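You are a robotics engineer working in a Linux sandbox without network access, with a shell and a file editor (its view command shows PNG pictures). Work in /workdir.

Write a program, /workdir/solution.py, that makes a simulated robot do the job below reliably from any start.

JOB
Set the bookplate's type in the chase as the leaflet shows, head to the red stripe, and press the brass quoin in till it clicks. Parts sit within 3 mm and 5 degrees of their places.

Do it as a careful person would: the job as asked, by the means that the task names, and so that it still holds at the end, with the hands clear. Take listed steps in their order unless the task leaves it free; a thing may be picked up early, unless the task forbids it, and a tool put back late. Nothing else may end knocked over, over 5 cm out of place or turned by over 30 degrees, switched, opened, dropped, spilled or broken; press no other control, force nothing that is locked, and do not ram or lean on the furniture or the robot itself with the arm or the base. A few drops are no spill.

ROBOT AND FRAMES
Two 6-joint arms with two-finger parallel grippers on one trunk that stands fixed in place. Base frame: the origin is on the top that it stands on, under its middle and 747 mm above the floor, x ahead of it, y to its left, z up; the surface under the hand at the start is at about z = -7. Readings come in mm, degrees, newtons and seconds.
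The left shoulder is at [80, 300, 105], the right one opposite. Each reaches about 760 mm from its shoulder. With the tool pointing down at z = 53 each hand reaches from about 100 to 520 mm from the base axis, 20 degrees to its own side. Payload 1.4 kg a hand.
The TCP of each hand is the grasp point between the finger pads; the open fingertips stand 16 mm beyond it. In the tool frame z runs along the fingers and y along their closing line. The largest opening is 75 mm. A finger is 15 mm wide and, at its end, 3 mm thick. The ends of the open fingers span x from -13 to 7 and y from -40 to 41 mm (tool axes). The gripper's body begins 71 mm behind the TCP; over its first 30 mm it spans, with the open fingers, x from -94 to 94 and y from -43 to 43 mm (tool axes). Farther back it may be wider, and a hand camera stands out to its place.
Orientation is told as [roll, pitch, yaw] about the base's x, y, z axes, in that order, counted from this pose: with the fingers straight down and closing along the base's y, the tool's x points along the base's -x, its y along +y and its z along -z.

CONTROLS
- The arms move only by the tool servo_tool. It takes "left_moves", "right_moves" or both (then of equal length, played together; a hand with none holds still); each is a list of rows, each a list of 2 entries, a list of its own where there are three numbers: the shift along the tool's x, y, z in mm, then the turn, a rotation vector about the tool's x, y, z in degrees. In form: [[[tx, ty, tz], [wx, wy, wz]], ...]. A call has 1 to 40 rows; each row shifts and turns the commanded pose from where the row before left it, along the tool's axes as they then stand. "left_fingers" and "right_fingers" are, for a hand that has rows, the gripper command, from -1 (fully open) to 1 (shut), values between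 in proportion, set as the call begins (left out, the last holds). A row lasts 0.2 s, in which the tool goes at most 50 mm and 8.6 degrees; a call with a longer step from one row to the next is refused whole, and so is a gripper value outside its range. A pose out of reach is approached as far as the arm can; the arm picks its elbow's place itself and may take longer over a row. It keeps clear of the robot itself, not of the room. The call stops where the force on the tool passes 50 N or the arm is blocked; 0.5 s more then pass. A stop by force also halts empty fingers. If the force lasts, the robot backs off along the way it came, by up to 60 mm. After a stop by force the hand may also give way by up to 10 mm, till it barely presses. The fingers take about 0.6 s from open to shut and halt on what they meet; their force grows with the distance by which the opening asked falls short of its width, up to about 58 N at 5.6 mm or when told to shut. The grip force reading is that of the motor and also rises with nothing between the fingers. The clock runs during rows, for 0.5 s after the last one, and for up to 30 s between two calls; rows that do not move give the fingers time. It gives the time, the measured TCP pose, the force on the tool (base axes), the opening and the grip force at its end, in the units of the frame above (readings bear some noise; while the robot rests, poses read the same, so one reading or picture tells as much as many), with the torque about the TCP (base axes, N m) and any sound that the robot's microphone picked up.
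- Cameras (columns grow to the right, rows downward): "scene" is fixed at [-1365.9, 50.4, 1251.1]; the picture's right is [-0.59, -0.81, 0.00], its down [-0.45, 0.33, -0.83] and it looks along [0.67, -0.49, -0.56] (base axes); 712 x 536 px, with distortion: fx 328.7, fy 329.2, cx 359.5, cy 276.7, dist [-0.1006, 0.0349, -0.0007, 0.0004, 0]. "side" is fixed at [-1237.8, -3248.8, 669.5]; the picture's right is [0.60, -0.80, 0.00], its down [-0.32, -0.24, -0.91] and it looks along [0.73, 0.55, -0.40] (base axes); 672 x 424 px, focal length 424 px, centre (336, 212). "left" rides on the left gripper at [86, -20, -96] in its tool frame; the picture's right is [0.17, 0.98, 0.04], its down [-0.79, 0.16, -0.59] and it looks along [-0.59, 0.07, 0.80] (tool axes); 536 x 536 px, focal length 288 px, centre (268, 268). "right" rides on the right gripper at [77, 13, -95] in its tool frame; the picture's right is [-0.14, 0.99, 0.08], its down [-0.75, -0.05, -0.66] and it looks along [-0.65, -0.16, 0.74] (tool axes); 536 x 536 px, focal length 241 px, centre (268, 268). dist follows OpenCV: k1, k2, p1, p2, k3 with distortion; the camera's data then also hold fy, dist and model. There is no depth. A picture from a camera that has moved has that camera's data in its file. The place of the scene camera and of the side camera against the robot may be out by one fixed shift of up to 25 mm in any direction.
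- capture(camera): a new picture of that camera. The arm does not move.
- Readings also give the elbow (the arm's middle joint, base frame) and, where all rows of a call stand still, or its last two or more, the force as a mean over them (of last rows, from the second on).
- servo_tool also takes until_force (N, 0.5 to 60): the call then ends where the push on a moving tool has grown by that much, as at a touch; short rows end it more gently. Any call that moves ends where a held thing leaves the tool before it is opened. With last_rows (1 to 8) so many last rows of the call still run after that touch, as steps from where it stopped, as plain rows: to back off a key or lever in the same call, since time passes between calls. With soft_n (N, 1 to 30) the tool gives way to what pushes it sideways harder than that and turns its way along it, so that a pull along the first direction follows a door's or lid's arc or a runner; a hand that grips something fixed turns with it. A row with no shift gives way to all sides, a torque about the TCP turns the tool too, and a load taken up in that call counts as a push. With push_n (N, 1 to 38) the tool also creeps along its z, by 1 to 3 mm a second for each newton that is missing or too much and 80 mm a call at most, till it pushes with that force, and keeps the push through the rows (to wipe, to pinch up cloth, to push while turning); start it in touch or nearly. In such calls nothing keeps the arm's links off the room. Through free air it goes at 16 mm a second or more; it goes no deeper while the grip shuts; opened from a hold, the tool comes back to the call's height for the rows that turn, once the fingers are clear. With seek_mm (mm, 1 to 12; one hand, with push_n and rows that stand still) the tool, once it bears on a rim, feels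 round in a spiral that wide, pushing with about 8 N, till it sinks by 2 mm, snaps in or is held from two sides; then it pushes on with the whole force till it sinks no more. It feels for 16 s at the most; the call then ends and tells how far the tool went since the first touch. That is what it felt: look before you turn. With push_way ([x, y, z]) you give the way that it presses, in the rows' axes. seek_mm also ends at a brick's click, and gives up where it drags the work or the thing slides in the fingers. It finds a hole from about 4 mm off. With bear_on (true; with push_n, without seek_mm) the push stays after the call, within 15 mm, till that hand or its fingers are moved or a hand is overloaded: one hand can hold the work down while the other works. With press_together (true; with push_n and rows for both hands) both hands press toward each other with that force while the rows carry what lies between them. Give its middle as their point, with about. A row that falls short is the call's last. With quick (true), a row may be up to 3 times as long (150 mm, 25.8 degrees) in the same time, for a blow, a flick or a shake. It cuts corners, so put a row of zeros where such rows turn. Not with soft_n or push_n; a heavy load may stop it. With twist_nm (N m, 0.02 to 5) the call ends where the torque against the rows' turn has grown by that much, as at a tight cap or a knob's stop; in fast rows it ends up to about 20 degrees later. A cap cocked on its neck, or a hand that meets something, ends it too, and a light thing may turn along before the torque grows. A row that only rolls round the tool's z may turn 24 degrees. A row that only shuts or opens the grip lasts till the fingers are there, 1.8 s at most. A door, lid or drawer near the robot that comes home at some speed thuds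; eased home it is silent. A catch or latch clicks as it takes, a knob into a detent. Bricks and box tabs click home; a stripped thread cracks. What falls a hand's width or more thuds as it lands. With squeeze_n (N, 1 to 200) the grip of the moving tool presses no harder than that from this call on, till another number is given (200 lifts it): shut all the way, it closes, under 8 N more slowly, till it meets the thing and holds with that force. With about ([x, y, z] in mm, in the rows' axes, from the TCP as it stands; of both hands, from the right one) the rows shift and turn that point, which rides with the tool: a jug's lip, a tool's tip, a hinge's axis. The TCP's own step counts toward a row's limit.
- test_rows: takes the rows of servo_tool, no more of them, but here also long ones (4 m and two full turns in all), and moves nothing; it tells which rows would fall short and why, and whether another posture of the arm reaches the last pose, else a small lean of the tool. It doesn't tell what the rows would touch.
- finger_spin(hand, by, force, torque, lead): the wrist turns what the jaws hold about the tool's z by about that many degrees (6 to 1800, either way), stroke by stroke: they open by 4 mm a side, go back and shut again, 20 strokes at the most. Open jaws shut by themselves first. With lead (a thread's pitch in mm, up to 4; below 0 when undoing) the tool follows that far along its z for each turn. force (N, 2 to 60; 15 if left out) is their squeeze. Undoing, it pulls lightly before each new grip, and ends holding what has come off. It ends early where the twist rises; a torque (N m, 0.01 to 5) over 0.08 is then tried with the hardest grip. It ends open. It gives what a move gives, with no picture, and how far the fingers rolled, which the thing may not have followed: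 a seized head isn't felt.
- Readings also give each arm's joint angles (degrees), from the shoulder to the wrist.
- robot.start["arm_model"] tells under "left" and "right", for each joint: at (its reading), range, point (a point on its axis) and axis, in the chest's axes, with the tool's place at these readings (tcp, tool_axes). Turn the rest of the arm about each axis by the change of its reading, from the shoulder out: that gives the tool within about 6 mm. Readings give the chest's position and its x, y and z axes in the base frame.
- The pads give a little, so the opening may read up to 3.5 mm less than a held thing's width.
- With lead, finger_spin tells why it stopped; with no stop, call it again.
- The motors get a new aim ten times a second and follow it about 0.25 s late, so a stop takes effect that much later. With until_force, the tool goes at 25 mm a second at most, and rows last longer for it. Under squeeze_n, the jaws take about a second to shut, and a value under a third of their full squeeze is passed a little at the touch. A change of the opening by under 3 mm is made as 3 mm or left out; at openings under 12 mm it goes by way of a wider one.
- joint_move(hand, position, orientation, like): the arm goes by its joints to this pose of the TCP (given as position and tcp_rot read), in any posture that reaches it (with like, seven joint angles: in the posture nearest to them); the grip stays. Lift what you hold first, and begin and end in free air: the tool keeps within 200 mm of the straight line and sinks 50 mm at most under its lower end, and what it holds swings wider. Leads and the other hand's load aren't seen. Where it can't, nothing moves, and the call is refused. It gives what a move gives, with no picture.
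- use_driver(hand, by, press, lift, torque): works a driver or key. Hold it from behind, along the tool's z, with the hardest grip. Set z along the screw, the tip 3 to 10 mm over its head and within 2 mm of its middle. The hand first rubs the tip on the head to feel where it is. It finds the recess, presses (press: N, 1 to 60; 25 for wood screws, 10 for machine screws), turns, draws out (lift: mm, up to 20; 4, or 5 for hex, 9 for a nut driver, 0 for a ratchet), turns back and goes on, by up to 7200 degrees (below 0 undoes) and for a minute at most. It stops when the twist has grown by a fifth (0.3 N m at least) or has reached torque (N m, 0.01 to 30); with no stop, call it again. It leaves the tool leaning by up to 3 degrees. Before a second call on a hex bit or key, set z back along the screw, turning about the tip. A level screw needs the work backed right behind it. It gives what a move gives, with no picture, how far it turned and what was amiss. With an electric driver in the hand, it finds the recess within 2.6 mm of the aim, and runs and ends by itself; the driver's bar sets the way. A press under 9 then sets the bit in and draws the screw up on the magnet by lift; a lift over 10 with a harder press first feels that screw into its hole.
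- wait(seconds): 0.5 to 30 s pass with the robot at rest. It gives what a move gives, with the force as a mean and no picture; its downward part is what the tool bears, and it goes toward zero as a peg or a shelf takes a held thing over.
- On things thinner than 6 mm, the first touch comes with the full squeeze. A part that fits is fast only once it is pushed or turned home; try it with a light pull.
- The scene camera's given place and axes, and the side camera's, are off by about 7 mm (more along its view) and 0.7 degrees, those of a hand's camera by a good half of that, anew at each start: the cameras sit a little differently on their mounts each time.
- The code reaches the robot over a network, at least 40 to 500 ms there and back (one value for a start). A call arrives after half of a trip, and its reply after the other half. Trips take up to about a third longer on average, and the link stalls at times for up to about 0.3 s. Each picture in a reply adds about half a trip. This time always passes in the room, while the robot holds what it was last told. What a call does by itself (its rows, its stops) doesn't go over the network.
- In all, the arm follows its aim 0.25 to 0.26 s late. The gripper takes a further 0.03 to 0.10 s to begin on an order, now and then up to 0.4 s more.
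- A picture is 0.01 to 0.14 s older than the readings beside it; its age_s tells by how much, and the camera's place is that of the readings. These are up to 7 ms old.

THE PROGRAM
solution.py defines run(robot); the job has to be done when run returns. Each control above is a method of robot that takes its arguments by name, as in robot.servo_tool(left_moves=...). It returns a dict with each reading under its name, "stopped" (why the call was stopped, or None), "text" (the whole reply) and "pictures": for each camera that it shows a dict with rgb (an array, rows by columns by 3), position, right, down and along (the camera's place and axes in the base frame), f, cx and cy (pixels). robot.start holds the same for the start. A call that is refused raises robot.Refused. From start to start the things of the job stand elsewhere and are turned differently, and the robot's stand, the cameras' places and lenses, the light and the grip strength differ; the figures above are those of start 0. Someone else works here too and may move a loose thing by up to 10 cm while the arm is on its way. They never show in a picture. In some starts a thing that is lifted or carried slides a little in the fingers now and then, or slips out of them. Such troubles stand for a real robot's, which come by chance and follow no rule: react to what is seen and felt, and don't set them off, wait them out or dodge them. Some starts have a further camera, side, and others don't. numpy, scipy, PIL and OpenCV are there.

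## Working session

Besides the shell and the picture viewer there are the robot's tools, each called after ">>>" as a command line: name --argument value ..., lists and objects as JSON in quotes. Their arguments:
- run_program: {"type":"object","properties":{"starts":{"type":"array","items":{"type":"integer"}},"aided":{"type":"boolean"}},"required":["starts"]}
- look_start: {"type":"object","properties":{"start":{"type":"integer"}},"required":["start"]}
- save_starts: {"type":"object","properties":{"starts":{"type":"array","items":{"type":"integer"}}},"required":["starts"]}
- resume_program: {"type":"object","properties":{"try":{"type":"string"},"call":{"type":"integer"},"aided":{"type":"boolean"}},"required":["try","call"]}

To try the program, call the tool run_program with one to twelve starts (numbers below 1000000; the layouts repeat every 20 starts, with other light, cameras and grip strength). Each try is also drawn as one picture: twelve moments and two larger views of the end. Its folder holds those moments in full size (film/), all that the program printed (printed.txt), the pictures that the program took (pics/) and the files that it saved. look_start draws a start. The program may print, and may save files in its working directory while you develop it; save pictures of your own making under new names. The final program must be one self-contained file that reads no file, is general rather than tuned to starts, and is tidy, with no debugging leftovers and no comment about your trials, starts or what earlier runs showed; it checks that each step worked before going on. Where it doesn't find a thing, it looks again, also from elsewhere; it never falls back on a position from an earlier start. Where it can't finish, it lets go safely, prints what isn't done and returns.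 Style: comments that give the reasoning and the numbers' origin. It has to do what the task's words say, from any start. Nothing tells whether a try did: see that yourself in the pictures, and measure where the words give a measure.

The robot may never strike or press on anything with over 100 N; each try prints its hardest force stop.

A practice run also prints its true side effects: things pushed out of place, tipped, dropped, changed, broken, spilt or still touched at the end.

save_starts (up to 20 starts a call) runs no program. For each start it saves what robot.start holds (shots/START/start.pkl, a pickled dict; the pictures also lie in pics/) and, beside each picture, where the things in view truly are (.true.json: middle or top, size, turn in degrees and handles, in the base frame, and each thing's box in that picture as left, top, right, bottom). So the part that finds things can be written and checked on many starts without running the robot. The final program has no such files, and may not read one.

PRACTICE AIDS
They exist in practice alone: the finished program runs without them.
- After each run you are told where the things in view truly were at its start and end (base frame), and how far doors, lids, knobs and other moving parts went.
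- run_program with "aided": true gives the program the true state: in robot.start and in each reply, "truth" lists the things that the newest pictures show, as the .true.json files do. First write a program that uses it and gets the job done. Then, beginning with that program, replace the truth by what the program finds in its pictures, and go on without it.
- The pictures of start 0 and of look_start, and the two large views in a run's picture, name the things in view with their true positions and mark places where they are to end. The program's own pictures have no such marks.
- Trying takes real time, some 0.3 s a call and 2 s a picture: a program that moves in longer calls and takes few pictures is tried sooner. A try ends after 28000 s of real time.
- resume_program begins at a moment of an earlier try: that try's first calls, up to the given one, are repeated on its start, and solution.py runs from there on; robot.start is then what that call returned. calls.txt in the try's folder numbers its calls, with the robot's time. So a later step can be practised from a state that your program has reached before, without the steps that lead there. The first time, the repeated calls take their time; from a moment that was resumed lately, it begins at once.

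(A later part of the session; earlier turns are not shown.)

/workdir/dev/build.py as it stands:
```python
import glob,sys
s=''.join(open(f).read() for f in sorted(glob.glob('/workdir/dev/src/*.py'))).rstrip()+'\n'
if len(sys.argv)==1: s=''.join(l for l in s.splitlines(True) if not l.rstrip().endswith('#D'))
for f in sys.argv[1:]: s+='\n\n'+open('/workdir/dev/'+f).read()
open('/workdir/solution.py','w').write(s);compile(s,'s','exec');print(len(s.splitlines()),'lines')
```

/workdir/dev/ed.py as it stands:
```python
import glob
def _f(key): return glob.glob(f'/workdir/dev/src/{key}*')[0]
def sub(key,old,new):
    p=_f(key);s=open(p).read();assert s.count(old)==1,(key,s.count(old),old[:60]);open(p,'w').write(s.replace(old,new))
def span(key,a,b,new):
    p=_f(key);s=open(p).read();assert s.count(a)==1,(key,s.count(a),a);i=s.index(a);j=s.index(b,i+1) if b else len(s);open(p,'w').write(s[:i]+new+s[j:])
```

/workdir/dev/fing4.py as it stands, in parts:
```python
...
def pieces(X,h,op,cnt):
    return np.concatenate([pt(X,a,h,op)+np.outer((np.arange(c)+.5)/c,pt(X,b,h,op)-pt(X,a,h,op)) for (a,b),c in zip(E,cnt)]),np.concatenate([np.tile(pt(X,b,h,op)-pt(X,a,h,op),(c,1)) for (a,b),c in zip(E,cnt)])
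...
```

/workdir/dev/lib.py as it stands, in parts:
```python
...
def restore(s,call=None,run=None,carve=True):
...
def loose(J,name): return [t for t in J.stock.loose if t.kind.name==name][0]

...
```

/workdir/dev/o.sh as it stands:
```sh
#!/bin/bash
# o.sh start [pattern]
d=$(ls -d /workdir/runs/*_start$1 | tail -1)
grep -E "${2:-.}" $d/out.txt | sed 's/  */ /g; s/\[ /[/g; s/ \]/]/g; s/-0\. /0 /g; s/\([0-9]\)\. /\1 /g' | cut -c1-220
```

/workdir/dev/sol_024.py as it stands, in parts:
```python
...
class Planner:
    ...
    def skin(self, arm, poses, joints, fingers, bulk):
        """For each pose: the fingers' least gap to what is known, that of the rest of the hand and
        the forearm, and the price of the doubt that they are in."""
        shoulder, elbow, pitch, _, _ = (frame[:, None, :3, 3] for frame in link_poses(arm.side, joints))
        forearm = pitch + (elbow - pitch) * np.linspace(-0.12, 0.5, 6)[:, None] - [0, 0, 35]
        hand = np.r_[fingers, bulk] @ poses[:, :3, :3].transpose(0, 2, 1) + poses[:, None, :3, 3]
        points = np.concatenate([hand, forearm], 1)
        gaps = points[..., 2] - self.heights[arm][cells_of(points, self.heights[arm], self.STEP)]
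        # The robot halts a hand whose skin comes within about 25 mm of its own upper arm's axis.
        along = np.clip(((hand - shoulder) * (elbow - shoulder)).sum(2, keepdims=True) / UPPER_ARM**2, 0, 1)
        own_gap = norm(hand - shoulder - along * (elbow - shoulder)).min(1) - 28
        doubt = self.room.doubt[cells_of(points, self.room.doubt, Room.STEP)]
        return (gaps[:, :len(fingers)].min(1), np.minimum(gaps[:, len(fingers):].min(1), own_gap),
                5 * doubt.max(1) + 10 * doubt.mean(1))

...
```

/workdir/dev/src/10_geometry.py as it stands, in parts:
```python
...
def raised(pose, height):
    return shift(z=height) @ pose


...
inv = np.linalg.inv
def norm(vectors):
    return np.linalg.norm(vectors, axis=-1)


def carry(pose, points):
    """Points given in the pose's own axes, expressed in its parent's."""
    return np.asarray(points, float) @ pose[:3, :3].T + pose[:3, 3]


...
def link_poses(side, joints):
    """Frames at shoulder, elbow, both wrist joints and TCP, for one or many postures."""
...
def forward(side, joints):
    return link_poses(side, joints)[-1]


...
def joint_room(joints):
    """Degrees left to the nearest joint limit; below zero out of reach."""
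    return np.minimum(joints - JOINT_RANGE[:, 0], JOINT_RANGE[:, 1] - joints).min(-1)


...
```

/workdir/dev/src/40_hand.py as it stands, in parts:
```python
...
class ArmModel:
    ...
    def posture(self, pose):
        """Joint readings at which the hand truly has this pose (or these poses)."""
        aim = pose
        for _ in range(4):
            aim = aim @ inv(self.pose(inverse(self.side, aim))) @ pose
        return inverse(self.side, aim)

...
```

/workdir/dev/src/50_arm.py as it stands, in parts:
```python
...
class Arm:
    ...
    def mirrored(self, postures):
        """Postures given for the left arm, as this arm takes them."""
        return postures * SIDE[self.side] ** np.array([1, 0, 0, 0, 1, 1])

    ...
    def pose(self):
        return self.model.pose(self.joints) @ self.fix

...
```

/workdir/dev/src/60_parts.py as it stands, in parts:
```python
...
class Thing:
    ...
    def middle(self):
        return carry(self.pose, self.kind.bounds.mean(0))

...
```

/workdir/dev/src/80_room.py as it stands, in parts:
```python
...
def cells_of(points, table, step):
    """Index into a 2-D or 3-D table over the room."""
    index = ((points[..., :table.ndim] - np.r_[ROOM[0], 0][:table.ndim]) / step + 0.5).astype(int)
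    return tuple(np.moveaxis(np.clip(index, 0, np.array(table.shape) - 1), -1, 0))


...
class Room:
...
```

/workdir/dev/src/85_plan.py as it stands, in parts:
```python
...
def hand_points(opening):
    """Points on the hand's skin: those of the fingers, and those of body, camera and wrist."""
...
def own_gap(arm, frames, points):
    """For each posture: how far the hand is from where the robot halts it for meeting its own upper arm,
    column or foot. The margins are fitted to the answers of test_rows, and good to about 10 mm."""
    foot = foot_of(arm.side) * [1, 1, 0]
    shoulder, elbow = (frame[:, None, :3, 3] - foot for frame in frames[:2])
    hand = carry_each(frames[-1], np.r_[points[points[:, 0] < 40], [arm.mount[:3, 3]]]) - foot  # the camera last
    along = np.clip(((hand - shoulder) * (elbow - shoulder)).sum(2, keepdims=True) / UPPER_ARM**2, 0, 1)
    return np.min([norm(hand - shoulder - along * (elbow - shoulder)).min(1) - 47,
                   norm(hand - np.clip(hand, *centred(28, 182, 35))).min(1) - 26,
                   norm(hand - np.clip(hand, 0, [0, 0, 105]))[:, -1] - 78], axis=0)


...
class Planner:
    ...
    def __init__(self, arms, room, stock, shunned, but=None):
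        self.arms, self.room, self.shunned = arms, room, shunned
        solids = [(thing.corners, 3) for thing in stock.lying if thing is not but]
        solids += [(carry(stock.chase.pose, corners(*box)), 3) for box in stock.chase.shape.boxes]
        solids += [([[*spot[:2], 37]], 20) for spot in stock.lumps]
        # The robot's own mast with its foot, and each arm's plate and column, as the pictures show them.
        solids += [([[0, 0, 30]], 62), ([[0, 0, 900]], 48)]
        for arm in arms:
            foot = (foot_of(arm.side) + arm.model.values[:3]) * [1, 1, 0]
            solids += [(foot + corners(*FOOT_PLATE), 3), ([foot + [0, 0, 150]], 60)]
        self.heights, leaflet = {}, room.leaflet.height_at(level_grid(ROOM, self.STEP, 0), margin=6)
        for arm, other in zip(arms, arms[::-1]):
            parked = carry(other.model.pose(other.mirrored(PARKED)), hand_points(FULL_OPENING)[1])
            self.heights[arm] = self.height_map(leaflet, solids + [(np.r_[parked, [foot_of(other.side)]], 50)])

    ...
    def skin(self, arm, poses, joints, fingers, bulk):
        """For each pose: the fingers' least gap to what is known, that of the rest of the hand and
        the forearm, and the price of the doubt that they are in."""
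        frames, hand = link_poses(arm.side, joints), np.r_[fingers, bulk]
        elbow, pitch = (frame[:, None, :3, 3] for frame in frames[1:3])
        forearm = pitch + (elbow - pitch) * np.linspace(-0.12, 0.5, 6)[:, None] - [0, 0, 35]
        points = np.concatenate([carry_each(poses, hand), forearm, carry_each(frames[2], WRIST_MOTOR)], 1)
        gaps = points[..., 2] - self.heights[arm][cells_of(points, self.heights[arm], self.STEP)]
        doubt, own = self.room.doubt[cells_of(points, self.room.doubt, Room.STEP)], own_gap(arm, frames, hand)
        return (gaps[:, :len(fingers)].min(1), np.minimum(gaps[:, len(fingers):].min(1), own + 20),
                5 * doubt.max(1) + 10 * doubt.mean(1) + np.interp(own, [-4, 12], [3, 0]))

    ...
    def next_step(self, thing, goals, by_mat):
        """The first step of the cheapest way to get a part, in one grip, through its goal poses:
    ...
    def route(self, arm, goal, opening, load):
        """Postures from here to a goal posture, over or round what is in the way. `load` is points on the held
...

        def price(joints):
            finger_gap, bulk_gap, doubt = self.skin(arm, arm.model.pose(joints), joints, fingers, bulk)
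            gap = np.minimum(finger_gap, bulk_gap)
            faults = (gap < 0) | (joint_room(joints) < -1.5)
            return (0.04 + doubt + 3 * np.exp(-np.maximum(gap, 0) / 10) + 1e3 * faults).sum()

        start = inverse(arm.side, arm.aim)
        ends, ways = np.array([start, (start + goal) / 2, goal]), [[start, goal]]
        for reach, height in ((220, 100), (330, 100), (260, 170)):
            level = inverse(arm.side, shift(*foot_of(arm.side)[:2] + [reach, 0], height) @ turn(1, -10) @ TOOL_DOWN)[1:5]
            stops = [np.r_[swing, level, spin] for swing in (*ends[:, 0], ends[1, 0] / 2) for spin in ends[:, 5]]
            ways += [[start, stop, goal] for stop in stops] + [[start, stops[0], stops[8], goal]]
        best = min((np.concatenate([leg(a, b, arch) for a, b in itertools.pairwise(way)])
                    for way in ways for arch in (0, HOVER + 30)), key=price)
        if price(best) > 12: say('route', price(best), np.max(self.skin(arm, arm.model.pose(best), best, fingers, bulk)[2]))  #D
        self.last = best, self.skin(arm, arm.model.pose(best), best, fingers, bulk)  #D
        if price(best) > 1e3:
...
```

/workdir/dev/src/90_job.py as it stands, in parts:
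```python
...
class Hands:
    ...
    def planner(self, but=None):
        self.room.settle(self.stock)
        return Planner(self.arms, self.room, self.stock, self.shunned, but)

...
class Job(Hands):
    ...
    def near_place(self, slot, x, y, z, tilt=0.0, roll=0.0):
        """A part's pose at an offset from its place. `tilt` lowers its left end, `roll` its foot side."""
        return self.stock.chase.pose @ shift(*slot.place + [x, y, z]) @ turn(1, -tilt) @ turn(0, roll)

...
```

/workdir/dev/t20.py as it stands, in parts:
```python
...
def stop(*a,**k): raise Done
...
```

```bash
cd /workdir/dev; cat > t38.py <<'EOF'
from lib import *
import glob,lib
def why(P,arm):
    b,(f,g,d)=P.last
    for i in np.nonzero((np.minimum(f,g)<0)|(joint_room(b)<-1.5))[0]: print('   ',i,len(b),b[i].round(),arm.model.pose(b[i])[:3,3].round(),f[i].round(),g[i].round(),own_gap(arm,link_poses(arm.side,b[i:i+1]),np.concatenate(hand_points(40))).round())
D=sorted(glob.glob('/workdir/runs/019*')+glob.glob('/workdir/runs/02[024]*'))
for d in D[int(sys.argv[1])::2]:
    run,s=d.split('/')[-1].split('_start')
    J=restore(s,80,run)
    for slot in J.stock.slots:
        T=[t for t in J.stock.loose if t.kind is slot.kind]
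        if slot.thing or not T: continue
        t=T[0];goals=[J.near_place(slot,0,0,0),J.near_place(slot,3,-5,0,*DIPS.get(slot.kind.name,()))]
        st=J.planner(but=t).next_step(t,goals,False);a=st.arm;a.aim=forward(a.side,a.mirrored(PARKED));P=J.planner();w='to'
        try:
            q=a.model.posture(raised(t.pose@st.hold,50));P.route(a,q,st.opening,np.zeros((0,3)))
            a.aim=forward(a.side,q);w='from';J.stock.loose.remove(t);P=J.planner()
            if st.stop is not None and st.opening: P.route(a,a.model.posture(raised(st.stop@st.hold,50)),st.width,carry(inv(st.hold),t.kind.body.pieces[::3,0]))
        except NoWay: print(run,s,t.kind.name,t.middle.round(),w,a.side);why(P,a)
        if t in J.stock.loose: J.stock.loose.remove(t)
EOF
(OMP_NUM_THREADS=1 python3 t38.py 0 > /tmp/a0 & OMP_NUM_THREADS=1 python3 t38.py 1 > /tmp/a1; wait); cat /tmp/a0 /tmp/a1 | sed 's/  */ /g;s/\. / /g' | head -60
```

```text
019 106 L [ 11 133 11.] to left
 27 30 [-92 -29 133 62 -14 -48.] [ 43 125 96.] 58.0 -642.0 [50.]
 28 30 [-96 -30 136 59 -15 -48.] [ 29 130 84.] 45.0 -654.0 [43.]
020 104 reglet [ 38 -78 10.] from right
 0 18 [ 69 -20 130 60 12 -85.] [ 63 -72 103.] -822.0 -690.0 [94.]
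 1 18 [ 65 -18 127 61 11 -85.] [ 86 -64 109.] -820.0 -686.0 [107.]
 2 18 [ 61 -16 125 61 9 -85.] [110 -59 111.] 50.0 -688.0 [117.]
022 117 bar [ 268 -325 11.] from right
 20 21 [ 70 48 48 63 -17 -15.] [265 167 76.] 50.0 -200.0 [185.]
024 124 reglet [ 38 -78 10.] from right
 0 18 [ 69 -21 133 58 12 -85.] [ 61 -77 94.] 36.0 -700.0 [84.]
 1 18 [ 65 -21 129 62 11 -85.] [ 82 -74 109.] 50.0 -680.0 [98.]
 2 18 [ 61 -19 127 62 10 -85.] [104 -73 111.] 50.0 -680.0 [103.]
024 126 L [ 11 133 11.] to left
 27 30 [-92 -29 133 62 -14 -48.] [ 43 125 96.] 58.0 -642.0 [39.]
 28 30 [-96 -30 136 59 -15 -48.] [ 29 130 84.] 45.0 -654.0 [31.]
```

```bash
cd /workdir/dev; cat > e1.py <<'EOF'
from ed import *
sub('85','''                   norm(hand - np.clip(hand, 0, [0, 0, 105]))[:, -1] - 78], axis=0)''','''                   norm(hand - np.clip(hand, 0, [0, 0, 105]))[:, -1] - 78,
                   norm((hand + foot)[..., :2]).min(1) - 48], axis=0)''')
sub('85','''    column or foot. The''','''    foot, column or mast. The''')
sub('85','([[0, 0, 900]], 48)','([[0, 0, 900]], 38)')
sub('85','''        ends, ways = np.array([start, (start + goal) / 2, goal]), [[start, goal]]
''','''        ends = np.array([start, (start + goal) / 2, goal])
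        ways = [[start, goal]] + [[start, np.r_[ends[1, 0], end[1:]], goal] for end in (start, goal)]
''')
EOF
python3 e1.py; (OMP_NUM_THREADS=1 python3 t38.py 0 > /tmp/a0 & OMP_NUM_THREADS=1 python3 t38.py 1 > /tmp/a1; wait); cat /tmp/a0 /tmp/a1 | sed 's/  */ /g;s/\. / /g' | head -30; python3 build.py dbg.py; python3 lint.py | grep undefined
```

```text
019 116 S [ 64 -146 11.] to right
 28 31 [ 94 -21 129 73 2 57.] [ 84 -148 96.] 58.0 -672.0 [18.]
 29 31 [ 98 -21 131 70 2 59.] [ 74 -147 86.] 69.0 -683.0 [18.]
022 117 bar [ 268 -325 11.] from right
 20 21 [ 70 48 48 63 -17 -15.] [265 167 76.] 50.0 -200.0 [143.]
024 124 reglet [ 38 -78 10.] from right
 0 18 [ 69 -21 133 58 12 -85.] [ 61 -77 94.] 37.0 -693.0 [18.]
 1 18 [ 65 -21 129 62 11 -86.] [ 82 -73 109.] 50.0 -680.0 [18.]
2453 lines
```

```bash
cd /workdir/dev; cat > e1.py <<'EOF'
from ed import *
sub('85','''[:, -1] - 78,
                   norm((hand + foot)[..., :2]).min(1) - 48], axis=0)''','''[:, -1] - 78], axis=0)''')
sub('85','''    foot, column or mast. The''','''    foot or column. The''')
sub('85','''        # The robot's own mast with its foot, and each arm's plate and column, as the pictures show them.
        solids += [([[0, 0, 30]], 62), ([[0, 0, 900]], 38)]''','''        # The foot of the robot's own mast, and each arm's plate and column, as the pictures show them.
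        solids += [([[0, 0, 30]], 62)]''')
sub('85','''        doubt, own = self.room.doubt[cells_of(points, self.room.doubt, Room.STEP)], own_gap(arm, frames, hand)
''','''        doubt = self.room.doubt[cells_of(points, self.room.doubt, Room.STEP)]
        own = np.minimum(own_gap(arm, frames, hand), norm(points[..., :2]).min(1) - 50)  # the mast stands on the origin
''')
EOF
python3 e1.py; (OMP_NUM_THREADS=1 python3 t38.py 0 > /tmp/a0 & OMP_NUM_THREADS=1 python3 t38.py 1 > /tmp/a1; wait); cat /tmp/a0 /tmp/a1 | sed 's/  */ /g;s/\. / /g' | head -30; python3 build.py dbg.py; python3 lint.py | grep undefined
```

```text
022 117 bar [ 268 -325 11.] from right
 20 21 [ 70 48 48 63 -17 -15.] [265 167 76.] 50.0 -200.0 [185.]
024 124 reglet [ 38 -78 10.] from right
 1 19 [ 72 -22 129 62 4 -91.] [ 75 -72 107.] 50.0 -9.0 [99.]
 2 19 [ 68 -20 128 62 4 -91.] [ 94 -70 107.] 50.0 -11.0 [103.]
2453 lines
```

>>> run_program --starts '[129,130,131,132,133,134,135,136,137,138,139,141]'

```text
start 129: the program ran to its end; ended at 665 s after 421 calls; force stops 0; side effects: none; picture: runs/028_start129/film.png
truly, at the start (base frame, mm): type chase middle [397.0, 37.0, 8.0], turned -96.0 degrees; star block middle [417.0, 192.0, 8.0], turned 59.0 degrees; letter e block middle [321.0, 249.0, 8.0], turned -39.0 degrees; letter x block middle [484.0, 320.0, 8.0], turned 26.0 degrees; star block middle [532.0, -240.0, 8.0], turned -34.0 degrees; letter l block middle [271.0, 350.0, 8.0], turned 30.0 degrees; letter i block middle [332.0, 416.0, 8.0], turned 168.0 degrees; letter b block middle [405.0, 444.0, 8.0], turned -126.0 degrees; letter r block middle [510.0, 155.0, 8.0], turned -50.0 degrees; letter i block middle [230.0, 137.0, 8.0], turned -164.0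 degrees; letter s block middle [219.0, -11.0, 8.0], turned 99.0 degrees; wooden reglet middle [152.0, -144.0, 6.0], turned 40.0 degrees; metal furniture bar middle [382.0, -139.0, 6.0], turned 37.0 degrees; spring quoin middle [295.0, -234.0, 4.0], turned -107.0 degrees; letter f block middle [416.0, 322.0, 8.0], turned -100.0 degrees; letter p block middle [437.0, 259.0, 8.0], turned -117.0 degrees
truly, at the end (base frame, mm): type chase middle [397.0, 37.0, 8.0], turned -96.0 degrees; star block middle [439.0, 77.0, 18.0], turned -96.0 degrees; letter e block middle [433.0, 20.0, 18.0], turned -96.0 degrees; letter x block middle [436.0, 45.0, 18.0], turned -96.0 degrees; star block middle [430.0, -10.0, 18.0], turned 84.0 degrees; letter l block middle [387.0, -13.0, 18.0], turned -96.0 degrees; letter i block middle [389.0, 5.0, 18.0], turned 84.0 degrees; letter b block middle [391.0, 24.0, 18.0], turned -96.0 degrees; letter r block middle [394.0, 51.0, 18.0], turned -96.0 degrees; letter i block middle [396.0, 72.0, 18.0], turned 84.0 degrees; letter s block middle [398.0, 89.0, 18.0], turned -96.0 degrees; wooden reglet middle [413.0, 36.0, 17.0], turned 84.0 degrees; metal furniture bar middle [367.0, 40.0, 17.0], turned 84.0 degrees; spring quoin middle [350.0, 42.0, 24.0], turned -96.0 degrees; linen cloth middle [269.0, -377.0, 17.0], its own corners [[242.0, -364.0, -3.0], [158.0, -431.0, 13.0], [371.0, -441.0, -3.0], [307.0, -319.0, -3.0]], 25% lying open; glue bottle middle [156.0, 512.0, 84.0], turned 146.0 degrees

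start 130: the program ran to its end; ended at 845 s after 475 calls; force stops 0; side effects: none; picture: runs/028_start130/film.png
truly, at the start (base frame, mm): type chase middle [337.0, -7.0, 3.0], turned -77.0 degrees; star block middle [397.0, 249.0, 3.0], turned -9.0 degrees; letter e block middle [402.0, -150.0, 3.0], turned 84.0 degrees; letter x block middle [122.0, -146.0, 3.0], turned 117.0 degrees; star block middle [449.0, 206.0, 3.0], turned 170.0 degrees; letter l block middle [279.0, 349.0, 3.0], turned 43.0 degrees; letter i block middle [434.0, 311.0, 3.0], turned 46.0 degrees; letter b block middle [284.0, 261.0, 3.0], turned -158.0 degrees; letter r block middle [467.0, 76.0, 3.0], turned 11.0 degrees; letter i block middle [170.0, -217.0, 3.0], turned -172.0 degrees; letter s block middle [303.0, 115.0, 3.0], turned 138.0 degrees; wooden reglet middle [140.0, -79.0, 1.0], turned 177.0 degrees; metal furniture bar middle [375.0, -302.0, 1.0], turned 14.0 degrees; spring quoin middle [370.0, -221.0, -1.0], turned 21.0 degrees; letter f block middle [331.0, 201.0, 3.0], turned -33.0 degrees; letter p block middle [386.0, 165.0, 2.0], turned -66.0 degrees
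truly, at the end (base frame, mm): type chase middle [337.0, -7.0, 3.0], turned -77.0 degrees; star block middle [365.0, 45.0, 14.0], turned -77.0 degrees; letter e block middle [377.0, -11.0, 14.0], turned -77.0 degrees; letter x block middle [372.0, 14.0, 14.0], turned -77.0 degrees; star block middle [384.0, -41.0, 14.0], turned 103.0 degrees; letter l block middle [344.0, -57.0, 14.0], turned -77.0 degrees; letter i block middle [340.0, -40.0, 14.0], turned -77.0 degrees; letter b block middle [336.0, -21.0, 14.0], turned -77.0 degrees; letter r block middle [330.0, 6.0, 14.0], turned -77.0 degrees; letter i block middle [325.0, 26.0, 14.0], turned -77.0 degrees; letter s block middle [321.0, 43.0, 14.0], turned -77.0 degrees; wooden reglet middle [354.0, -3.0, 12.0], turned -77.0 degrees; metal furniture bar middle [308.0, -13.0, 12.0], turned 103.0 degrees; spring quoin middle [291.0, -17.0, 19.0], turned 103.0 degrees; glue bottle middle [240.0, 510.0, 79.0], turned 125.0 degrees; letter f block middle [331.0, 201.0, 3.0], turned -33.0 degrees

start 131: the program ran to its end; ended at 900 s after 536 calls; force stops 0; side effects: none; picture: runs/028_start131/film.png
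truly, at the start (base frame, mm): type chase middle [302.0, -68.0, 4.0], turned 8.0 degrees; letter e block middle [94.0, -170.0, 3.0], turned 27.0 degrees; letter x block middle [241.0, 80.0, 3.0], turned 49.0 degrees; star block middle [451.0, -164.0, 3.0], turned -17.0 degrees; letter l block middle [218.0, -266.0, 3.0], turned 148.0 degrees; letter i block middle [365.0, 381.0, 3.0], turned -114.0 degrees; letter b block middle [310.0, 311.0, 3.0], turned 12.0 degrees; letter r block middle [400.0, 117.0, 3.0], turned -147.0 degrees; letter i block middle [241.0, 412.0, 3.0], turned 22.0 degrees; letter s block middle [191.0, 165.0, 3.0], turned 19.0 degrees; wooden reglet middle [101.0, 19.0, 2.0], turned -86.0 degrees; metal furniture bar middle [450.0, -294.0, 2.0], turned 54.0 degrees; spring quoin middle [445.0, -40.0, 0.0], turned -85.0 degrees; letter p block middle [385.0, 245.0, 2.0], turned -123.0 degrees; linen cloth middle [362.0, -457.0, 12.0], its own corners [[332.0, -451.0, -8.0], [272.0, -540.0, 7.0], [478.0, -488.0, -8.0], [382.0, -390.0, -8.0]], 25% lying open; letter f block middle [236.0, 203.0, 8.0], turned -62.0 degrees
truly, at the end (base frame, mm): type chase middle [302.0, -68.0, 4.0], turned 8.0 degrees; star block middle [249.0, -35.0, 15.0], turned -172.0 degrees; letter e block middle [310.0, -25.0, 15.0], turned 8.0 degrees; letter x block middle [283.0, -29.0, 15.0], turned 8.0 degrees; star block middle [342.0, -21.0, 15.0], turned 8.0 degrees; letter l block middle [357.0, -65.0, 15.0], turned 8.0 degrees; letter i block middle [266.0, -79.0, 15.0], turned -171.0 degrees; letter b block middle [317.0, -71.0, 15.0], turned 8.0 degrees; letter r block middle [288.0, -75.0, 15.0], turned 8.0 degrees; letter i block middle [338.0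, -68.0, 15.0], turned -172.0 degrees; letter s block middle [247.0, -81.0, 15.0], turned 9.0 degrees; wooden reglet middle [299.0, -50.0, 14.0], turned -172.0 degrees; metal furniture bar middle [307.0, -101.0, 14.0], turned 9.0 degrees; spring quoin middle [310.0, -118.0, 21.0], turned -172.0 degrees; letter f block middle [236.0, 203.0, 8.0], turned -62.0 degrees; linen cloth middle [362.0, -457.0, 12.0], its own corners [[332.0, -451.0, -8.0], [272.0, -540.0, 7.0], [478.0, -488.0, -8.0], [382.0, -390.0, -8.0]], 25% lying open

start 132: the program ran to its end; ended at 706 s after 447 calls; force stops 0; side effects: none; picture: runs/028_start132/film.png
truly, at the start (base frame, mm): type chase middle [353.0, -40.0, 6.0], turned 38.0 degrees; star block middle [333.0, -268.0, 6.0], turned 169.0 degrees; letter x block middle [324.0, 289.0, 6.0], turned -163.0 degrees; star block middle [398.0, 274.0, 6.0], turned -107.0 degrees; letter l block middle [392.0, 181.0, 6.0], turned 79.0 degrees; letter i block middle [457.0, 324.0, 6.0], turned 40.0 degrees; letter s block middle [360.0, -202.0, 6.0], turned -126.0 degrees; wooden reglet middle [363.0, -406.0, 4.0], turned 150.0 degrees; spring quoin middle [513.0, -305.0, 3.0], turned -42.0 degrees; letter f block middle [327.0, 214.0, 7.0], turned -50.0 degrees; letter p block middle [425.0, 119.0, 6.0], turned -131.0 degrees; linen cloth middle [395.0, -537.0, 16.0], its own corners [[365.0, -531.0, -4.0], [305.0, -619.0, 11.0], [511.0, -568.0, -4.0], [416.0, -470.0, -4.0]], 25% lying open; glue bottle middle [210.0, -501.0, 83.0], turned 168.0 degrees; bookplate leaflet middle [594.0, 36.0, 125.0], turned -79.0 degrees
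truly, at the end (base frame, mm): type chase middle [353.0, -39.0, 6.0], turned 38.0 degrees; letter e block middle [340.0, -3.0, 16.0], turned 38.0 degrees; letter x block middle [321.0, -18.0, 16.0], turned 38.0 degrees; star block middle [363.0, 14.0, 16.0], turned -142.0 degrees; letter l block middle [393.0, -13.0, 16.0], turned 38.0 degrees; letter i block middle [329.0, -63.0, 16.0], turned -142.0 degrees; letter b block middle [365.0, -35.0, 16.0], turned 38.0 degrees; letter r block middle [345.0, -50.0, 16.0], turned 38.0 degrees; letter i block middle [379.0, -24.0, 16.0], turned -142.0 degrees; letter s block middle [316.0, -73.0, 16.0], turned 38.0 degrees; wooden reglet middle [343.0, -27.0, 15.0], turned -142.0 degrees; metal furniture bar middle [369.0, -62.0, 15.0], turned -142.0 degrees; spring quoin middle [380.0, -74.0, 21.0], turned -142.0 degrees; glue bottle middle [210.0, -501.0, 83.0], turned 168.0 degrees; linen cloth middle [395.0, -537.0, 16.0], its own corners [[365.0, -531.0, -4.0], [305.0, -619.0, 11.0], [511.0, -568.0, -4.0], [416.0, -470.0, -4.0]], 25% lying open; letter p block middle [425.0, 119.0, 6.0], turned -131.0 degrees

start 133: the program ran to its end; ended at 794 s after 485 calls; force stops 0; side effects: none; picture: runs/028_start133/film.png
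truly, at the start (base frame, mm): type chase middle [359.0, -9.0, 9.0], turned -175.0 degrees; star block middle [412.0, 381.0, 9.0], turned -100.0 degrees; star block middle [381.0, -193.0, 9.0], turned 135.0 degrees; letter i block middle [562.0, -231.0, 9.0], turned 102.0 degrees; wooden reglet middle [444.0, -238.0, 7.0], turned -170.0 degrees; metal furniture bar middle [516.0, -327.0, 7.0], turned 155.0 degrees; spring quoin middle [331.0, -359.0, 5.0], turned -8.0 degrees; letter p block middle [378.0, 193.0, 8.0], turned -47.0 degrees; linen cloth middle [409.0, -515.0, 18.0], its own corners [[379.0, -510.0, -3.0], [321.0, -600.0, 13.0], [526.0, -543.0, -3.0], [427.0, -448.0, -3.0]], 25% lying open; glue bottle middle [554.0, 483.0, 84.0], turned 86.0 degrees; bookplate leaflet middle [601.0, 48.0, 135.0], turned -83.0 degrees; sample book leaflet middle [474.0, 291.0, -220.0], turned -101.0 degrees; wall shelf leaflet middle [561.0, -257.0, -220.0], turned -68.0 degrees
truly, at the end (base frame, mm): type chase middle [359.0, -9.0, 9.0], turned -175.0 degrees; star block middle [410.0, -45.0, 21.0], turned -175.0 degrees; letter e block middle [349.0, -51.0, 21.0], turned -175.0 degrees; letter x block middle [376.0, -48.0, 21.0], turned -175.0 degrees; star block middle [317.0, -53.0, 21.0], turned -175.0 degrees; letter l block middle [305.0, -9.0, 21.0], turned -175.0 degrees; letter i block middle [324.0, -7.0, 21.0], turned 5.0 degrees; letter b block middle [345.0, -5.0, 21.0], turned -175.0 degrees; letter r block middle [374.0, -3.0, 21.0], turned -175.0 degrees; letter i block middle [396.0, -1.0, 21.0], turned -175.0 degrees; letter s block middle [415.0, 1.0, 21.0], turned -175.0 degrees; wooden reglet middle [361.0, -27.0, 19.0], turned -175.0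 degrees; metal furniture bar middle [357.0, 23.0, 19.0], turned -175.0 degrees; spring quoin middle [355.0, 41.0, 27.0], turned 5.0 degrees; linen cloth middle [409.0, -515.0, 18.0], its own corners [[379.0, -510.0, -3.0], [321.0, -600.0, 13.0], [526.0, -543.0, -3.0], [427.0, -448.0, -3.0]], 25% lying open; glue bottle middle [554.0, 483.0, 84.0], turned 86.0 degrees

start 134: the program ran to its end; ended at 853 s after 501 calls; force stops 0; side effects: none; picture: runs/028_start134/film.png
truly, at the start (base frame, mm): type chase middle [361.0, -59.0, 3.0], turned 179.0 degrees; star block middle [359.0, 353.0, 2.0], turned 41.0 degrees; letter e block middle [309.0, 201.0, 2.0], turned 73.0 degrees; letter x block middle [185.0, -239.0, 2.0], turned 45.0 degrees; star block middle [380.0, 109.0, 2.0], turned 89.0 degrees; letter b block middle [240.0, 82.0, 2.0], turned 141.0 degrees; letter r block middle [244.0, 139.0, 2.0], turned 83.0 degrees; letter s block middle [421.0, 457.0, 2.0], turned -107.0 degrees; wooden reglet middle [402.0, -292.0, 1.0], turned 18.0 degrees; metal furniture bar middle [288.0, -246.0, 1.0], turned 98.0 degrees; spring quoin middle [491.0, -199.0, -1.0], turned -129.0 degrees; letter f block middle [321.0, 306.0, 7.0], turned -118.0 degrees; letter p block middle [391.0, 227.0, 3.0], turned -99.0 degrees; linen cloth middle [276.0, -432.0, 12.0], its own corners [[247.0, -421.0, -8.0], [171.0, -495.0, 7.0], [383.0, -486.0, -8.0], [309.0, -371.0, -8.0]], 25% lying open; bookplate leaflet middle [604.0, 86.0, 132.0], turned -97.0 degrees; sample book leaflet middle [536.0, 337.0, -223.0], turned -72.0 degrees
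truly, at the end (base frame, mm): type chase middle [361.0, -59.0, 3.0], turned 179.0 degrees; star block middle [318.0, -97.0, 13.0], turned -1.0 degrees; letter e block middle [348.0, -97.0, 13.0], turned 179.0 degrees; letter x block middle [373.0, -97.0, 13.0], turned 179.0 degrees; star block middle [404.0, -98.0, 13.0], turned -1.0 degrees; letter b block middle [348.0, -55.0, 13.0], turned 179.0 degrees; letter r block middle [375.0, -55.0, 13.0], turned 179.0 degrees; wooden reglet middle [362.0, -76.0, 12.0], turned 179.0 degrees; metal furniture bar middle [362.0, -30.0, 12.0], turned 180.0 degrees; spring quoin middle [361.0, -13.0, 19.0], turned 0.0 degrees; linen cloth middle [276.0, -432.0, 12.0], its own corners [[247.0, -421.0, -8.0], [171.0, -495.0, 7.0], [383.0, -486.0, -8.0], [309.0, -371.0, -8.0]], 25% lying open; letter p block middle [391.0, 227.0, 3.0], turned -99.0 degrees

start 135: the program ran to its end; ended at 738 s after 456 calls; force stops 0; side effects: none; picture: runs/028_start135/film.png
truly, at the start (base frame, mm): type chase middle [306.0, -68.0, 12.0], turned -75.0 degrees; star block middle [205.0, 57.0, 12.0], turned -158.0 degrees; letter e block middle [256.0, 111.0, 12.0], turned -92.0 degrees; letter x block middle [15.0, 168.0, 12.0], turned -76.0 degrees; star block middle [393.0, -298.0, 12.0], turned 0.0 degrees; letter l block middle [240.0, 344.0, 12.0], turned 91.0 degrees; letter i block middle [116.0, 52.0, 12.0], turned 69.0 degrees; letter b block middle [151.0, -63.0, 12.0], turned 116.0 degrees; letter r block middle [171.0, 141.0, 12.0], turned 7.0 degrees; letter i block middle [490.0, -427.0, 12.0], turned -46.0 degrees; letter s block middle [215.0, 249.0, 12.0], turned 159.0 degrees;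 wooden reglet middle [155.0, -195.0, 11.0], turned 106.0 degrees; metal furniture bar middle [380.0, -247.0, 11.0], turned -164.0 degrees; spring quoin middle [545.0, -288.0, 8.0], turned -45.0 degrees; letter p block middle [330.0, 138.0, 11.0], turned -123.0 degrees; letter f block middle [260.0, 203.0, 10.0], turned -86.0 degrees
truly, at the end (base frame, mm): type chase middle [306.0, -68.0, 12.0], turned -75.0 degrees; star block middle [334.0, -12.0, 24.0], turned 105.0 degrees; letter e block middle [350.0, -71.0, 24.0], turned -75.0 degrees; letter x block middle [343.0, -45.0, 24.0], turned -75.0 degrees; star block middle [358.0, -103.0, 24.0], turned -75.0 degrees; letter l block middle [315.0, -122.0, 24.0], turned -75.0 degrees; letter i block middle [292.0, -33.0, 24.0], turned 105.0 degrees; letter b block middle [305.0, -82.0, 24.0], turned -75.0 degrees; letter r block middle [298.0, -55.0, 24.0], turned -75.0 degrees; letter i block middle [310.0, -103.0, 24.0], turned 105.0 degrees; wooden reglet middle [324.0, -63.0, 22.0], turned 105.0 degrees; metal furniture bar middle [275.0, -76.0, 22.0], turned -75.0 degrees; spring quoin middle [257.0, -81.0, 30.0], turned -75.0 degrees; glue bottle middle [170.0, -417.0, 87.0], turned 17.0 degrees; letter f block middle [260.0, 203.0, 10.0], turned -86.0 degrees; letter p block middle [330.0, 138.0, 11.0], turned -123.0 degrees

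start 136: the program ran to its end; ended at 1167 s after 534 calls; force stops 0; side effects: none; picture: runs/028_start136/film.png
truly, at the start (base frame, mm): type chase middle [288.0, 115.0, 7.0], turned -114.0 degrees; star block middle [281.0, -155.0, 6.0], turned 63.0 degrees; letter e block middle [88.0, 162.0, 6.0], turned 91.0 degrees; letter x block middle [11.0, 436.0, 6.0], turned -35.0 degrees; star block middle [241.0, 577.0, 6.0], turned 69.0 degrees; letter l block middle [273.0, 408.0, 6.0], turned -151.0 degrees; letter i block middle [164.0, -87.0, 6.0], turned 166.0 degrees; letter r block middle [215.0, 275.0, 6.0], turned 94.0 degrees; letter i block middle [141.0, 3.0, 6.0], turned 113.0 degrees; letter s block middle [60.0, -147.0, 6.0], turned 160.0 degrees; wooden reglet middle [483.0, -140.0, 5.0], turned -79.0 degrees; metal furniture bar middle [324.0, -59.0, 5.0], turned -166.0 degrees; spring quoin middle [389.0, -158.0, 3.0], turned -155.0 degrees; letter p block middle [339.0, 278.0, 7.0], turned -98.0 degrees; bookplate leaflet middle [519.0, 167.0, 118.0], turned -88.0 degrees; linen cloth middle [262.0, -353.0, 16.0], its own corners [[233.0, -345.0, -4.0], [165.0, -427.0, 12.0], [375.0, -394.0, -4.0], [288.0, -288.0, -4.0]], 25% lying open
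truly, at the end (base frame, mm): type chase middle [289.0, 115.0, 7.0], turned -114.0 degrees; star block middle [339.0, 139.0, 17.0], turned -114.0 degrees; letter e block middle [317.0, 89.0, 17.0], turned -114.0 degrees; letter x block middle [327.0, 111.0, 17.0], turned -114.0 degrees; star block middle [305.0, 63.0, 17.0], turned -114.0 degrees; letter l block middle [265.0, 72.0, 17.0], turned -114.0 degrees; letter i block middle [272.0, 89.0, 17.0], turned 66.0 degrees; letter b block middle [280.0, 106.0, 17.0], turned -114.0 degrees; letter r block middle [290.0, 129.0, 17.0], turned -114.0 degrees; letter i block middle [298.0, 147.0, 17.0], turned 66.0 degrees; letter s block middle [305.0, 163.0, 17.0], turned -114.0 degrees; wooden reglet middle [304.0, 109.0, 15.0], turned -114.0 degrees; metal furniture bar middle [262.0, 127.0, 15.0], turned -114.0 degrees; spring quoin middle [248.0, 133.0, 22.0], turned 66.0 degrees; linen cloth middle [262.0, -353.0, 16.0], its own corners [[233.0, -345.0, -4.0], [165.0, -427.0, 12.0], [375.0, -394.0, -4.0], [288.0, -288.0, -4.0]], 25% lying open; letter f block middle [218.0, 423.0, 7.0], turned -91.0 degrees
Not done: the reglet in line 2 does not seem to be at its place.

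start 137: the program ran to its end; ended at 800 s after 494 calls; force stops 0; side effects: none; picture: runs/028_start137/film.png
truly, at the start (base frame, mm): type chase middle [381.0, 0.0, 12.0], turned -105.0 degrees; star block middle [430.0, 318.0, 12.0], turned 92.0 degrees; letter x block middle [433.0, 238.0, 12.0], turned -36.0 degrees; star block middle [222.0, -227.0, 12.0], turned 64.0 degrees; letter i block middle [301.0, 357.0, 12.0], turned 92.0 degrees; letter b block middle [567.0, 375.0, 12.0], turned 169.0 degrees; letter r block middle [519.0, -311.0, 12.0], turned -136.0 degrees; letter i block middle [483.0, -372.0, 12.0], turned -10.0 degrees; letter s block middle [464.0, 188.0, 12.0], turned -16.0 degrees; wooden reglet middle [383.0, -166.0, 10.0], turned 9.0 degrees; metal furniture bar middle [273.0, -324.0, 10.0], turned 152.0 degrees; spring quoin middle [394.0, -272.0, 8.0], turned 88.0 degrees; letter f block middle [325.0, 291.0, 16.0], turned -65.0 degrees; letter p block middle [379.0, 180.0, 11.0], turned -150.0 degrees; marble bookend middle [398.0, 509.0, 67.0], turned 157.0 degrees; linen cloth middle [322.0, -481.0, 21.0], its own corners [[293.0, -471.0, 0.0], [222.0, -551.0, 16.0], [433.0, -527.0, 0.0], [351.0, -417.0, 0.0]], 25% lying open
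truly, at the end (base frame, mm): type chase middle [381.0, 0.0, 12.0], turned -105.0 degrees; star block middle [434.0, 36.0, 24.0], turned 75.0 degrees; letter e block middle [417.0, -24.0, 24.0], turned -105.0 degrees; letter x block middle [425.0, 3.0, 24.0], turned -105.0 degrees; star block middle [409.0, -55.0, 24.0], turned 75.0 degrees; letter l block middle [363.0, -51.0, 24.0], turned -105.0 degrees; letter i block middle [387.0, 38.0, 24.0], turned 75.0 degrees; letter b block middle [373.0, -12.0, 24.0], turned -105.0 degrees; letter r block middle [381.0, 16.0, 24.0], turned -105.0 degrees; letter i block middle [368.0, -32.0, 24.0], turned -105.0 degrees; letter s block middle [392.0, 56.0, 24.0], turned -105.0 degrees; wooden reglet middle [399.0, -4.0, 22.0], turned 75.0 degrees; metal furniture bar middle [351.0, 10.0, 22.0], turned -105.0 degrees; spring quoin middle [333.0, 14.0, 30.0], turned -105.0 degrees; linen cloth middle [322.0, -481.0, 21.0], its own corners [[293.0, -471.0, 0.0], [222.0, -551.0, 16.0], [433.0, -527.0, 0.0], [351.0, -417.0, 0.0]], 25% lying open; marble bookend middle [398.0, 509.0, 67.0], turned 157.0 degrees

start 138: the program ran to its end; ended at 709 s after 434 calls; force stops 0; side effects: none; picture: runs/028_start138/film.png
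truly, at the start (base frame, mm): type chase middle [342.0, -20.0, 3.0], turned -175.0 degrees; star block middle [367.0, 260.0, 2.0], turned 16.0 degrees; letter x block middle [184.0, 439.0, 2.0], turned 16.0 degrees; star block middle [328.0, 145.0, 2.0], turned -115.0 degrees; letter l block middle [387.0, 340.0, 2.0], turned -14.0 degrees; letter b block middle [313.0, 306.0, 2.0], turned -151.0 degrees; letter i block middle [497.0, -229.0, 2.0], turned -13.0 degrees; letter s block middle [114.0, -122.0, 2.0], turned -161.0 degrees; wooden reglet middle [258.0, -311.0, 1.0], turned 178.0 degrees; metal furniture bar middle [289.0, -255.0, 1.0], turned 0.0 degrees; spring quoin middle [418.0, -255.0, -1.0], turned -88.0 degrees; letter p block middle [392.0, 203.0, 5.0], turned -174.0 degrees; linen cloth middle [327.0, -458.0, 11.0], its own corners [[298.0, -451.0, -9.0], [232.0, -535.0, 7.0], [441.0, -496.0, -9.0], [351.0, -392.0, -9.0]], 25% lying open; glue bottle middle [603.0, -346.0, 78.0], turned 38.0 degrees; bookplate leaflet middle [581.0, 69.0, 133.0], turned -83.0 degrees; sample book leaflet middle [478.0, 312.0, -222.0], turned -86.0 degrees
truly, at the end (base frame, mm): type chase middle [342.0, -21.0, 3.0], turned -175.0 degrees; star block middle [392.0, -56.0, 14.0], turned 5.0 degrees; letter e block middle [332.0, -62.0, 14.0], turned -175.0 degrees; letter x block middle [359.0, -59.0, 14.0], turned -175.0 degrees; star block middle [301.0, -64.0, 14.0], turned -175.0 degrees; letter l block middle [289.0, -21.0, 14.0], turned -175.0 degrees; letter i block middle [379.0, -13.0, 14.0], turned 5.0 degrees; letter b block middle [329.0, -17.0, 14.0], turned -175.0 degrees; letter r block middle [357.0, -15.0, 14.0], turned -175.0 degrees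; letter i block middle [308.0, -19.0, 14.0], turned 5.0 degrees; letter s block middle [397.0, -11.0, 14.0], turned -175.0 degrees; wooden reglet middle [345.0, -38.0, 12.0], turned -175.0 degrees; metal furniture bar middle [340.0, 10.0, 12.0], turned 5.0 degrees; linen cloth middle [327.0, -458.0, 11.0], its own corners [[298.0, -451.0, -9.0], [232.0, -535.0, 7.0], [441.0, -496.0, -9.0], [351.0, -392.0, -9.0]], 25% lying open; letter p block middle [392.0, 203.0, 5.0], turned -174.0 degrees; glue bottle middle [603.0, -346.0, 78.0], turned 38.0 degrees

start 139: the program ran to its end; ended at 767 s after 482 calls; force stops 0; side effects: none; picture: runs/028_start139/film.png
truly, at the start (base frame, mm): type chase middle [295.0, -48.0, 11.0], turned -85.0 degrees; star block middle [239.0, -202.0, 11.0], turned -119.0 degrees; letter e block middle [302.0, -348.0, 11.0], turned 63.0 degrees; letter x block middle [212.0, 303.0, 11.0], turned -14.0 degrees; star block middle [322.0, 232.0, 11.0], turned 70.0 degrees; letter l block middle [180.0, 80.0, 11.0], turned 81.0 degrees; letter i block middle [384.0, -313.0, 11.0], turned 161.0 degrees; letter b block middle [346.0, 285.0, 11.0], turned -57.0 degrees; letter r block middle [108.0, 43.0, 11.0], turned 101.0 degrees; letter i block middle [301.0, 76.0, 11.0], turned 104.0 degrees; letter s block middle [448.0, 323.0, 11.0], turned 88.0 degrees; wooden reglet middle [134.0, -111.0, 9.0], turned -100.0 degrees; metal furniture bar middle [362.0, -240.0, 9.0], turned -10.0 degrees; spring quoin middle [254.0, -401.0, 7.0], turned -175.0 degrees; letter f block middle [264.0, 202.0, 10.0], turned -92.0 degrees; letter p block middle [388.0, 128.0, 10.0], turned -123.0 degrees
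truly, at the end (base frame, mm): type chase middle [295.0, -48.0, 11.0], turned -85.0 degrees; star block middle [336.0, -87.0, 21.0], turned -85.0 degrees; letter e block middle [333.0, -58.0, 21.0], turned -85.0 degrees; letter x block middle [331.0, -33.0, 21.0], turned -85.0 degrees; star block middle [328.0, -2.0, 21.0], turned 95.0 degrees; letter l block middle [295.0, -97.0, 21.0], turned -85.0 degrees; letter i block middle [287.0, -15.0, 21.0], turned -85.0 degrees; letter b block middle [292.0, -61.0, 21.0], turned -85.0 degrees; letter r block middle [289.0, -35.0, 21.0], turned -85.0 degrees; letter i block middle [293.0, -80.0, 21.0], turned 95.0 degrees; letter s block middle [286.0, 2.0, 21.0], turned -85.0 degrees; wooden reglet middle [311.0, -46.0, 20.0], turned -85.0 degrees; metal furniture bar middle [266.0, -50.0, 20.0], turned 95.0 degrees; spring quoin middle [249.0, -52.0, 27.0], turned 95.0 degrees; letter f block middle [264.0, 202.0, 10.0], turned -92.0 degrees; linen cloth middle [265.0, -529.0, 20.0], its own corners [[237.0, -518.0, 0.0], [161.0, -594.0, 16.0], [373.0, -581.0, 0.0], [297.0, -467.0, 0.0]], 25% lying open

start 141: the program ran to its end; ended at 892 s after 555 calls; force stops 0; side effects: none; picture: runs/028_start141/film.png
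truly, at the start (base frame, mm): type chase middle [168.0, -9.0, 2.0], turned -88.0 degrees; star block middle [444.0, -257.0, 1.0], turned -143.0 degrees; letter x block middle [234.0, 421.0, 1.0], turned -132.0 degrees; star block middle [23.0, 455.0, 1.0], turned -97.0 degrees; letter l block middle [355.0, 524.0, 1.0], turned 161.0 degrees; letter i block middle [158.0, 169.0, 1.0], turned -150.0 degrees; letter b block middle [340.0, 376.0, 1.0], turned -21.0 degrees; letter r block middle [369.0, 104.0, 1.0], turned -114.0 degrees; letter s block middle [395.0, -222.0, 1.0], turned -27.0 degrees; wooden reglet middle [309.0, 101.0, 0.0], turned 95.0 degrees; metal furniture bar middle [270.0, -197.0, 0.0], turned -83.0 degrees; spring quoin middle [381.0, -138.0, -2.0], turned 153.0 degrees; letter p block middle [382.0, 273.0, 7.0], turned -109.0 degrees; marble bookend middle [477.0, -435.0, 58.0], turned -49.0 degrees; bookplate leaflet middle [535.0, 175.0, 127.0], turned -90.0 degrees; glue bottle middle [503.0, -156.0, 78.0], turned 106.0 degrees
truly, at the end (base frame, mm): type chase middle [168.0, -9.0, 2.0], turned -88.0 degrees; star block middle [203.0, 33.0, 12.0], turned -88.0 degrees; letter e block middle [204.0, -20.0, 12.0], turned -88.0 degrees; letter x block middle [204.0, 3.0, 12.0], turned -88.0 degrees; star block middle [205.0, -49.0, 12.0], turned 92.0 degrees; letter l block middle [165.0, -57.0, 12.0], turned -88.0 degrees; letter i block middle [164.0, -40.0, 12.0], turned 92.0 degrees; letter b block middle [164.0, -21.0, 12.0], turned -88.0 degrees; letter r block middle [163.0, 4.0, 12.0], turned -88.0 degrees; letter i block middle [163.0, 24.0, 12.0], turned -88.0 degrees; letter s block middle [162.0, 40.0, 12.0], turned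 -88.0 degrees; wooden reglet middle [184.0, -9.0, 10.0], turned 92.0 degrees; metal furniture bar middle [140.0, -10.0, 10.0], turned 92.0 degrees; spring quoin middle [123.0, -10.0, 17.0], turned -89.0 degrees; linen cloth middle [259.0, -368.0, 11.0], its own corners [[230.0, -359.0, -9.0], [159.0, -439.0, 7.0], [370.0, -414.0, -9.0], [287.0, -305.0, -9.0]], 25% lying open; letter f block middle [249.0, 296.0, 0.0], turned -115.0 degrees
```

```bash
cd /workdir; for s in 129 130 131 132 133 134 135 136 137 138 139 141; do echo "== $s $(dev/o.sh $s 'press.*True' | wc -l)"; dev/o.sh $s 'Trouble|shove|leant' | cut -c1-170; done; grep forme runs/028_start136/out.txt | tail -4; cat dev/w.py; cat dev/f.py
```

```text
== 129 1
== 130 1
== 131 1
303 538 Trouble the I is not where it was ['advance', 'bring_on', 'see_loose']
== 132 1
== 133 1
== 134 1
127 232 Trouble the star is not where it was ['advance', 'bring_on', 'see_loose']
== 135 1
 94 174 Trouble the E is not where it was ['advance', 'bring_on', 'see_loose']
228 373 Trouble the I is not where it was ['advance', 'bring_on', 'see_loose']
300 494 shove I 7.89 4.57
304 506 shove I 9.44 4.47
== 136 1
461 996 Trouble the left arm fell short: stopped in row 6 (left hand): the held thing left the tool; the commanded pose is now the measured one ['advance', 'bring_on', 't
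== 137 1
 57 118 Trouble the X is not where it was ['advance', 'bring_on', 'see_loose']
== 138 1
 36 90 Trouble the star is not where it was ['advance', 'bring_on', 'see_loose']
394 630 Trouble the right arm fell short: stopped in row 4 (right hand): the held thing left the tool; the commanded pose is now the measured one ['advance', 'bring_on', 
== 139 1
 95 182 Trouble the E is not where it was ['advance', 'bring_on', 'see_loose']
== 141 1
468  1014   forme star 0.0 -0.0 0 (0.0) X 0.0 -0.0 0 (0.0) E 0.0 -0.0 0 (0.0) star -0.3 -0.1 -0 (0.8) reglet 0.0 -0.0 0 (0.0) S -0.8 -0.6 0 (0.0) I -0.9 -0.5 0 (0.0) R -0.8 -0.4 -0 (0.0) B -1.0 -0.3 0 (0.0) I -0.5 -0.2 -0 (0.7) L 0.3 -0.2 -0 (0.7) bar -0.1 -1.8 1 (0.8)
479  1038   forme S -0.8 -0.6 -0 (0.6) I -0.9 -0.6 0 (0.6) R -0.8 -0.4 -0 (0.6) B -1.1 -0.4 -0 (0.7) I -0.9 -0.4 1 (0.6) L -0.3 -0.3 -0 (0.7) bar -0.6 -0.7 0 (0.8)
529  1149   forme bar -0.2 -0.5 0 (0.7) quoin 0.4 -1.4 0 (0.5)
533  1161   forme star -0.8 -0.4 0 (0.8) X -0.1 -0.3 0 (0.7) E -0.1 -0.3 0 (0.7) star 0.0 -0.3 -0 (0.8) reglet 0.2 8.1 0 (0.7) S -0.4 -0.8 0 (0.7) I -0.8 -0.5 -0 (0.5) R -0.2 -0.6 -0 (0.6) B -0.2 -0.5 0 (0.6) I -0.1 -0.4 0 (0.6) L 0.6 -0.4 0 (0.8) bar -0.6 -0.7 0 (0.8) quoin 0.3 -1.3 1 (0.8)
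# w.py start[:run] name cols radius zoom calls...  : crops round a named thing
from lib import *
import os
if os.path.exists('/workdir/pics/m.png'): os.remove('/workdir/pics/m.png')
cols,r,z=map(int,sys.argv[1:4]);IM=[];N=[]
for a in sys.argv[4:]:
    if '/' in a: s,name=a.split('/');L=looks(*s.split(':'));continue
    n,_,m=a.rstrip('o').partition('@');e=min(L,key=lambda e:abs(e['n']-int(n)));v=as_view(e);f=min(L,key=lambda e:abs(e['n']-int(m or n)))
    P=[p for k,p in f['items']+([f['held']] if f['held'] else []) if k==name];tool=v.pose@inv(e['mount'])
    c=v.project(min((carry(p,[0,0,10]) for p in P),key=lambda p:norm(p-tool[:3,3])) if P else carry(tool,[0,0,40]))
    IM.append(draw(v,items_of(f) if 'o' in a else [],z,(c,r)));N.append(e['n'])
sheet(IM,cols,labels=N)
from lib import *
a=sys.argv;s=a[1].split(':');L=looks(*s);ims=[];lab=[]
for c in a[4:]:
    n=int(c.rstrip('o'));e=min(L,key=lambda e:abs(e['n']-n));im=draw(as_view(e),items_of(e) if 'o' in c else [],1);ims.append(cv2.resize(im,None,fx=float(a[3]),fy=float(a[3]),interpolation=cv2.INTER_AREA));lab.append(f"{e['n']} {e['side']}")
sheet(ims,int(a[2]),labels=lab)
```

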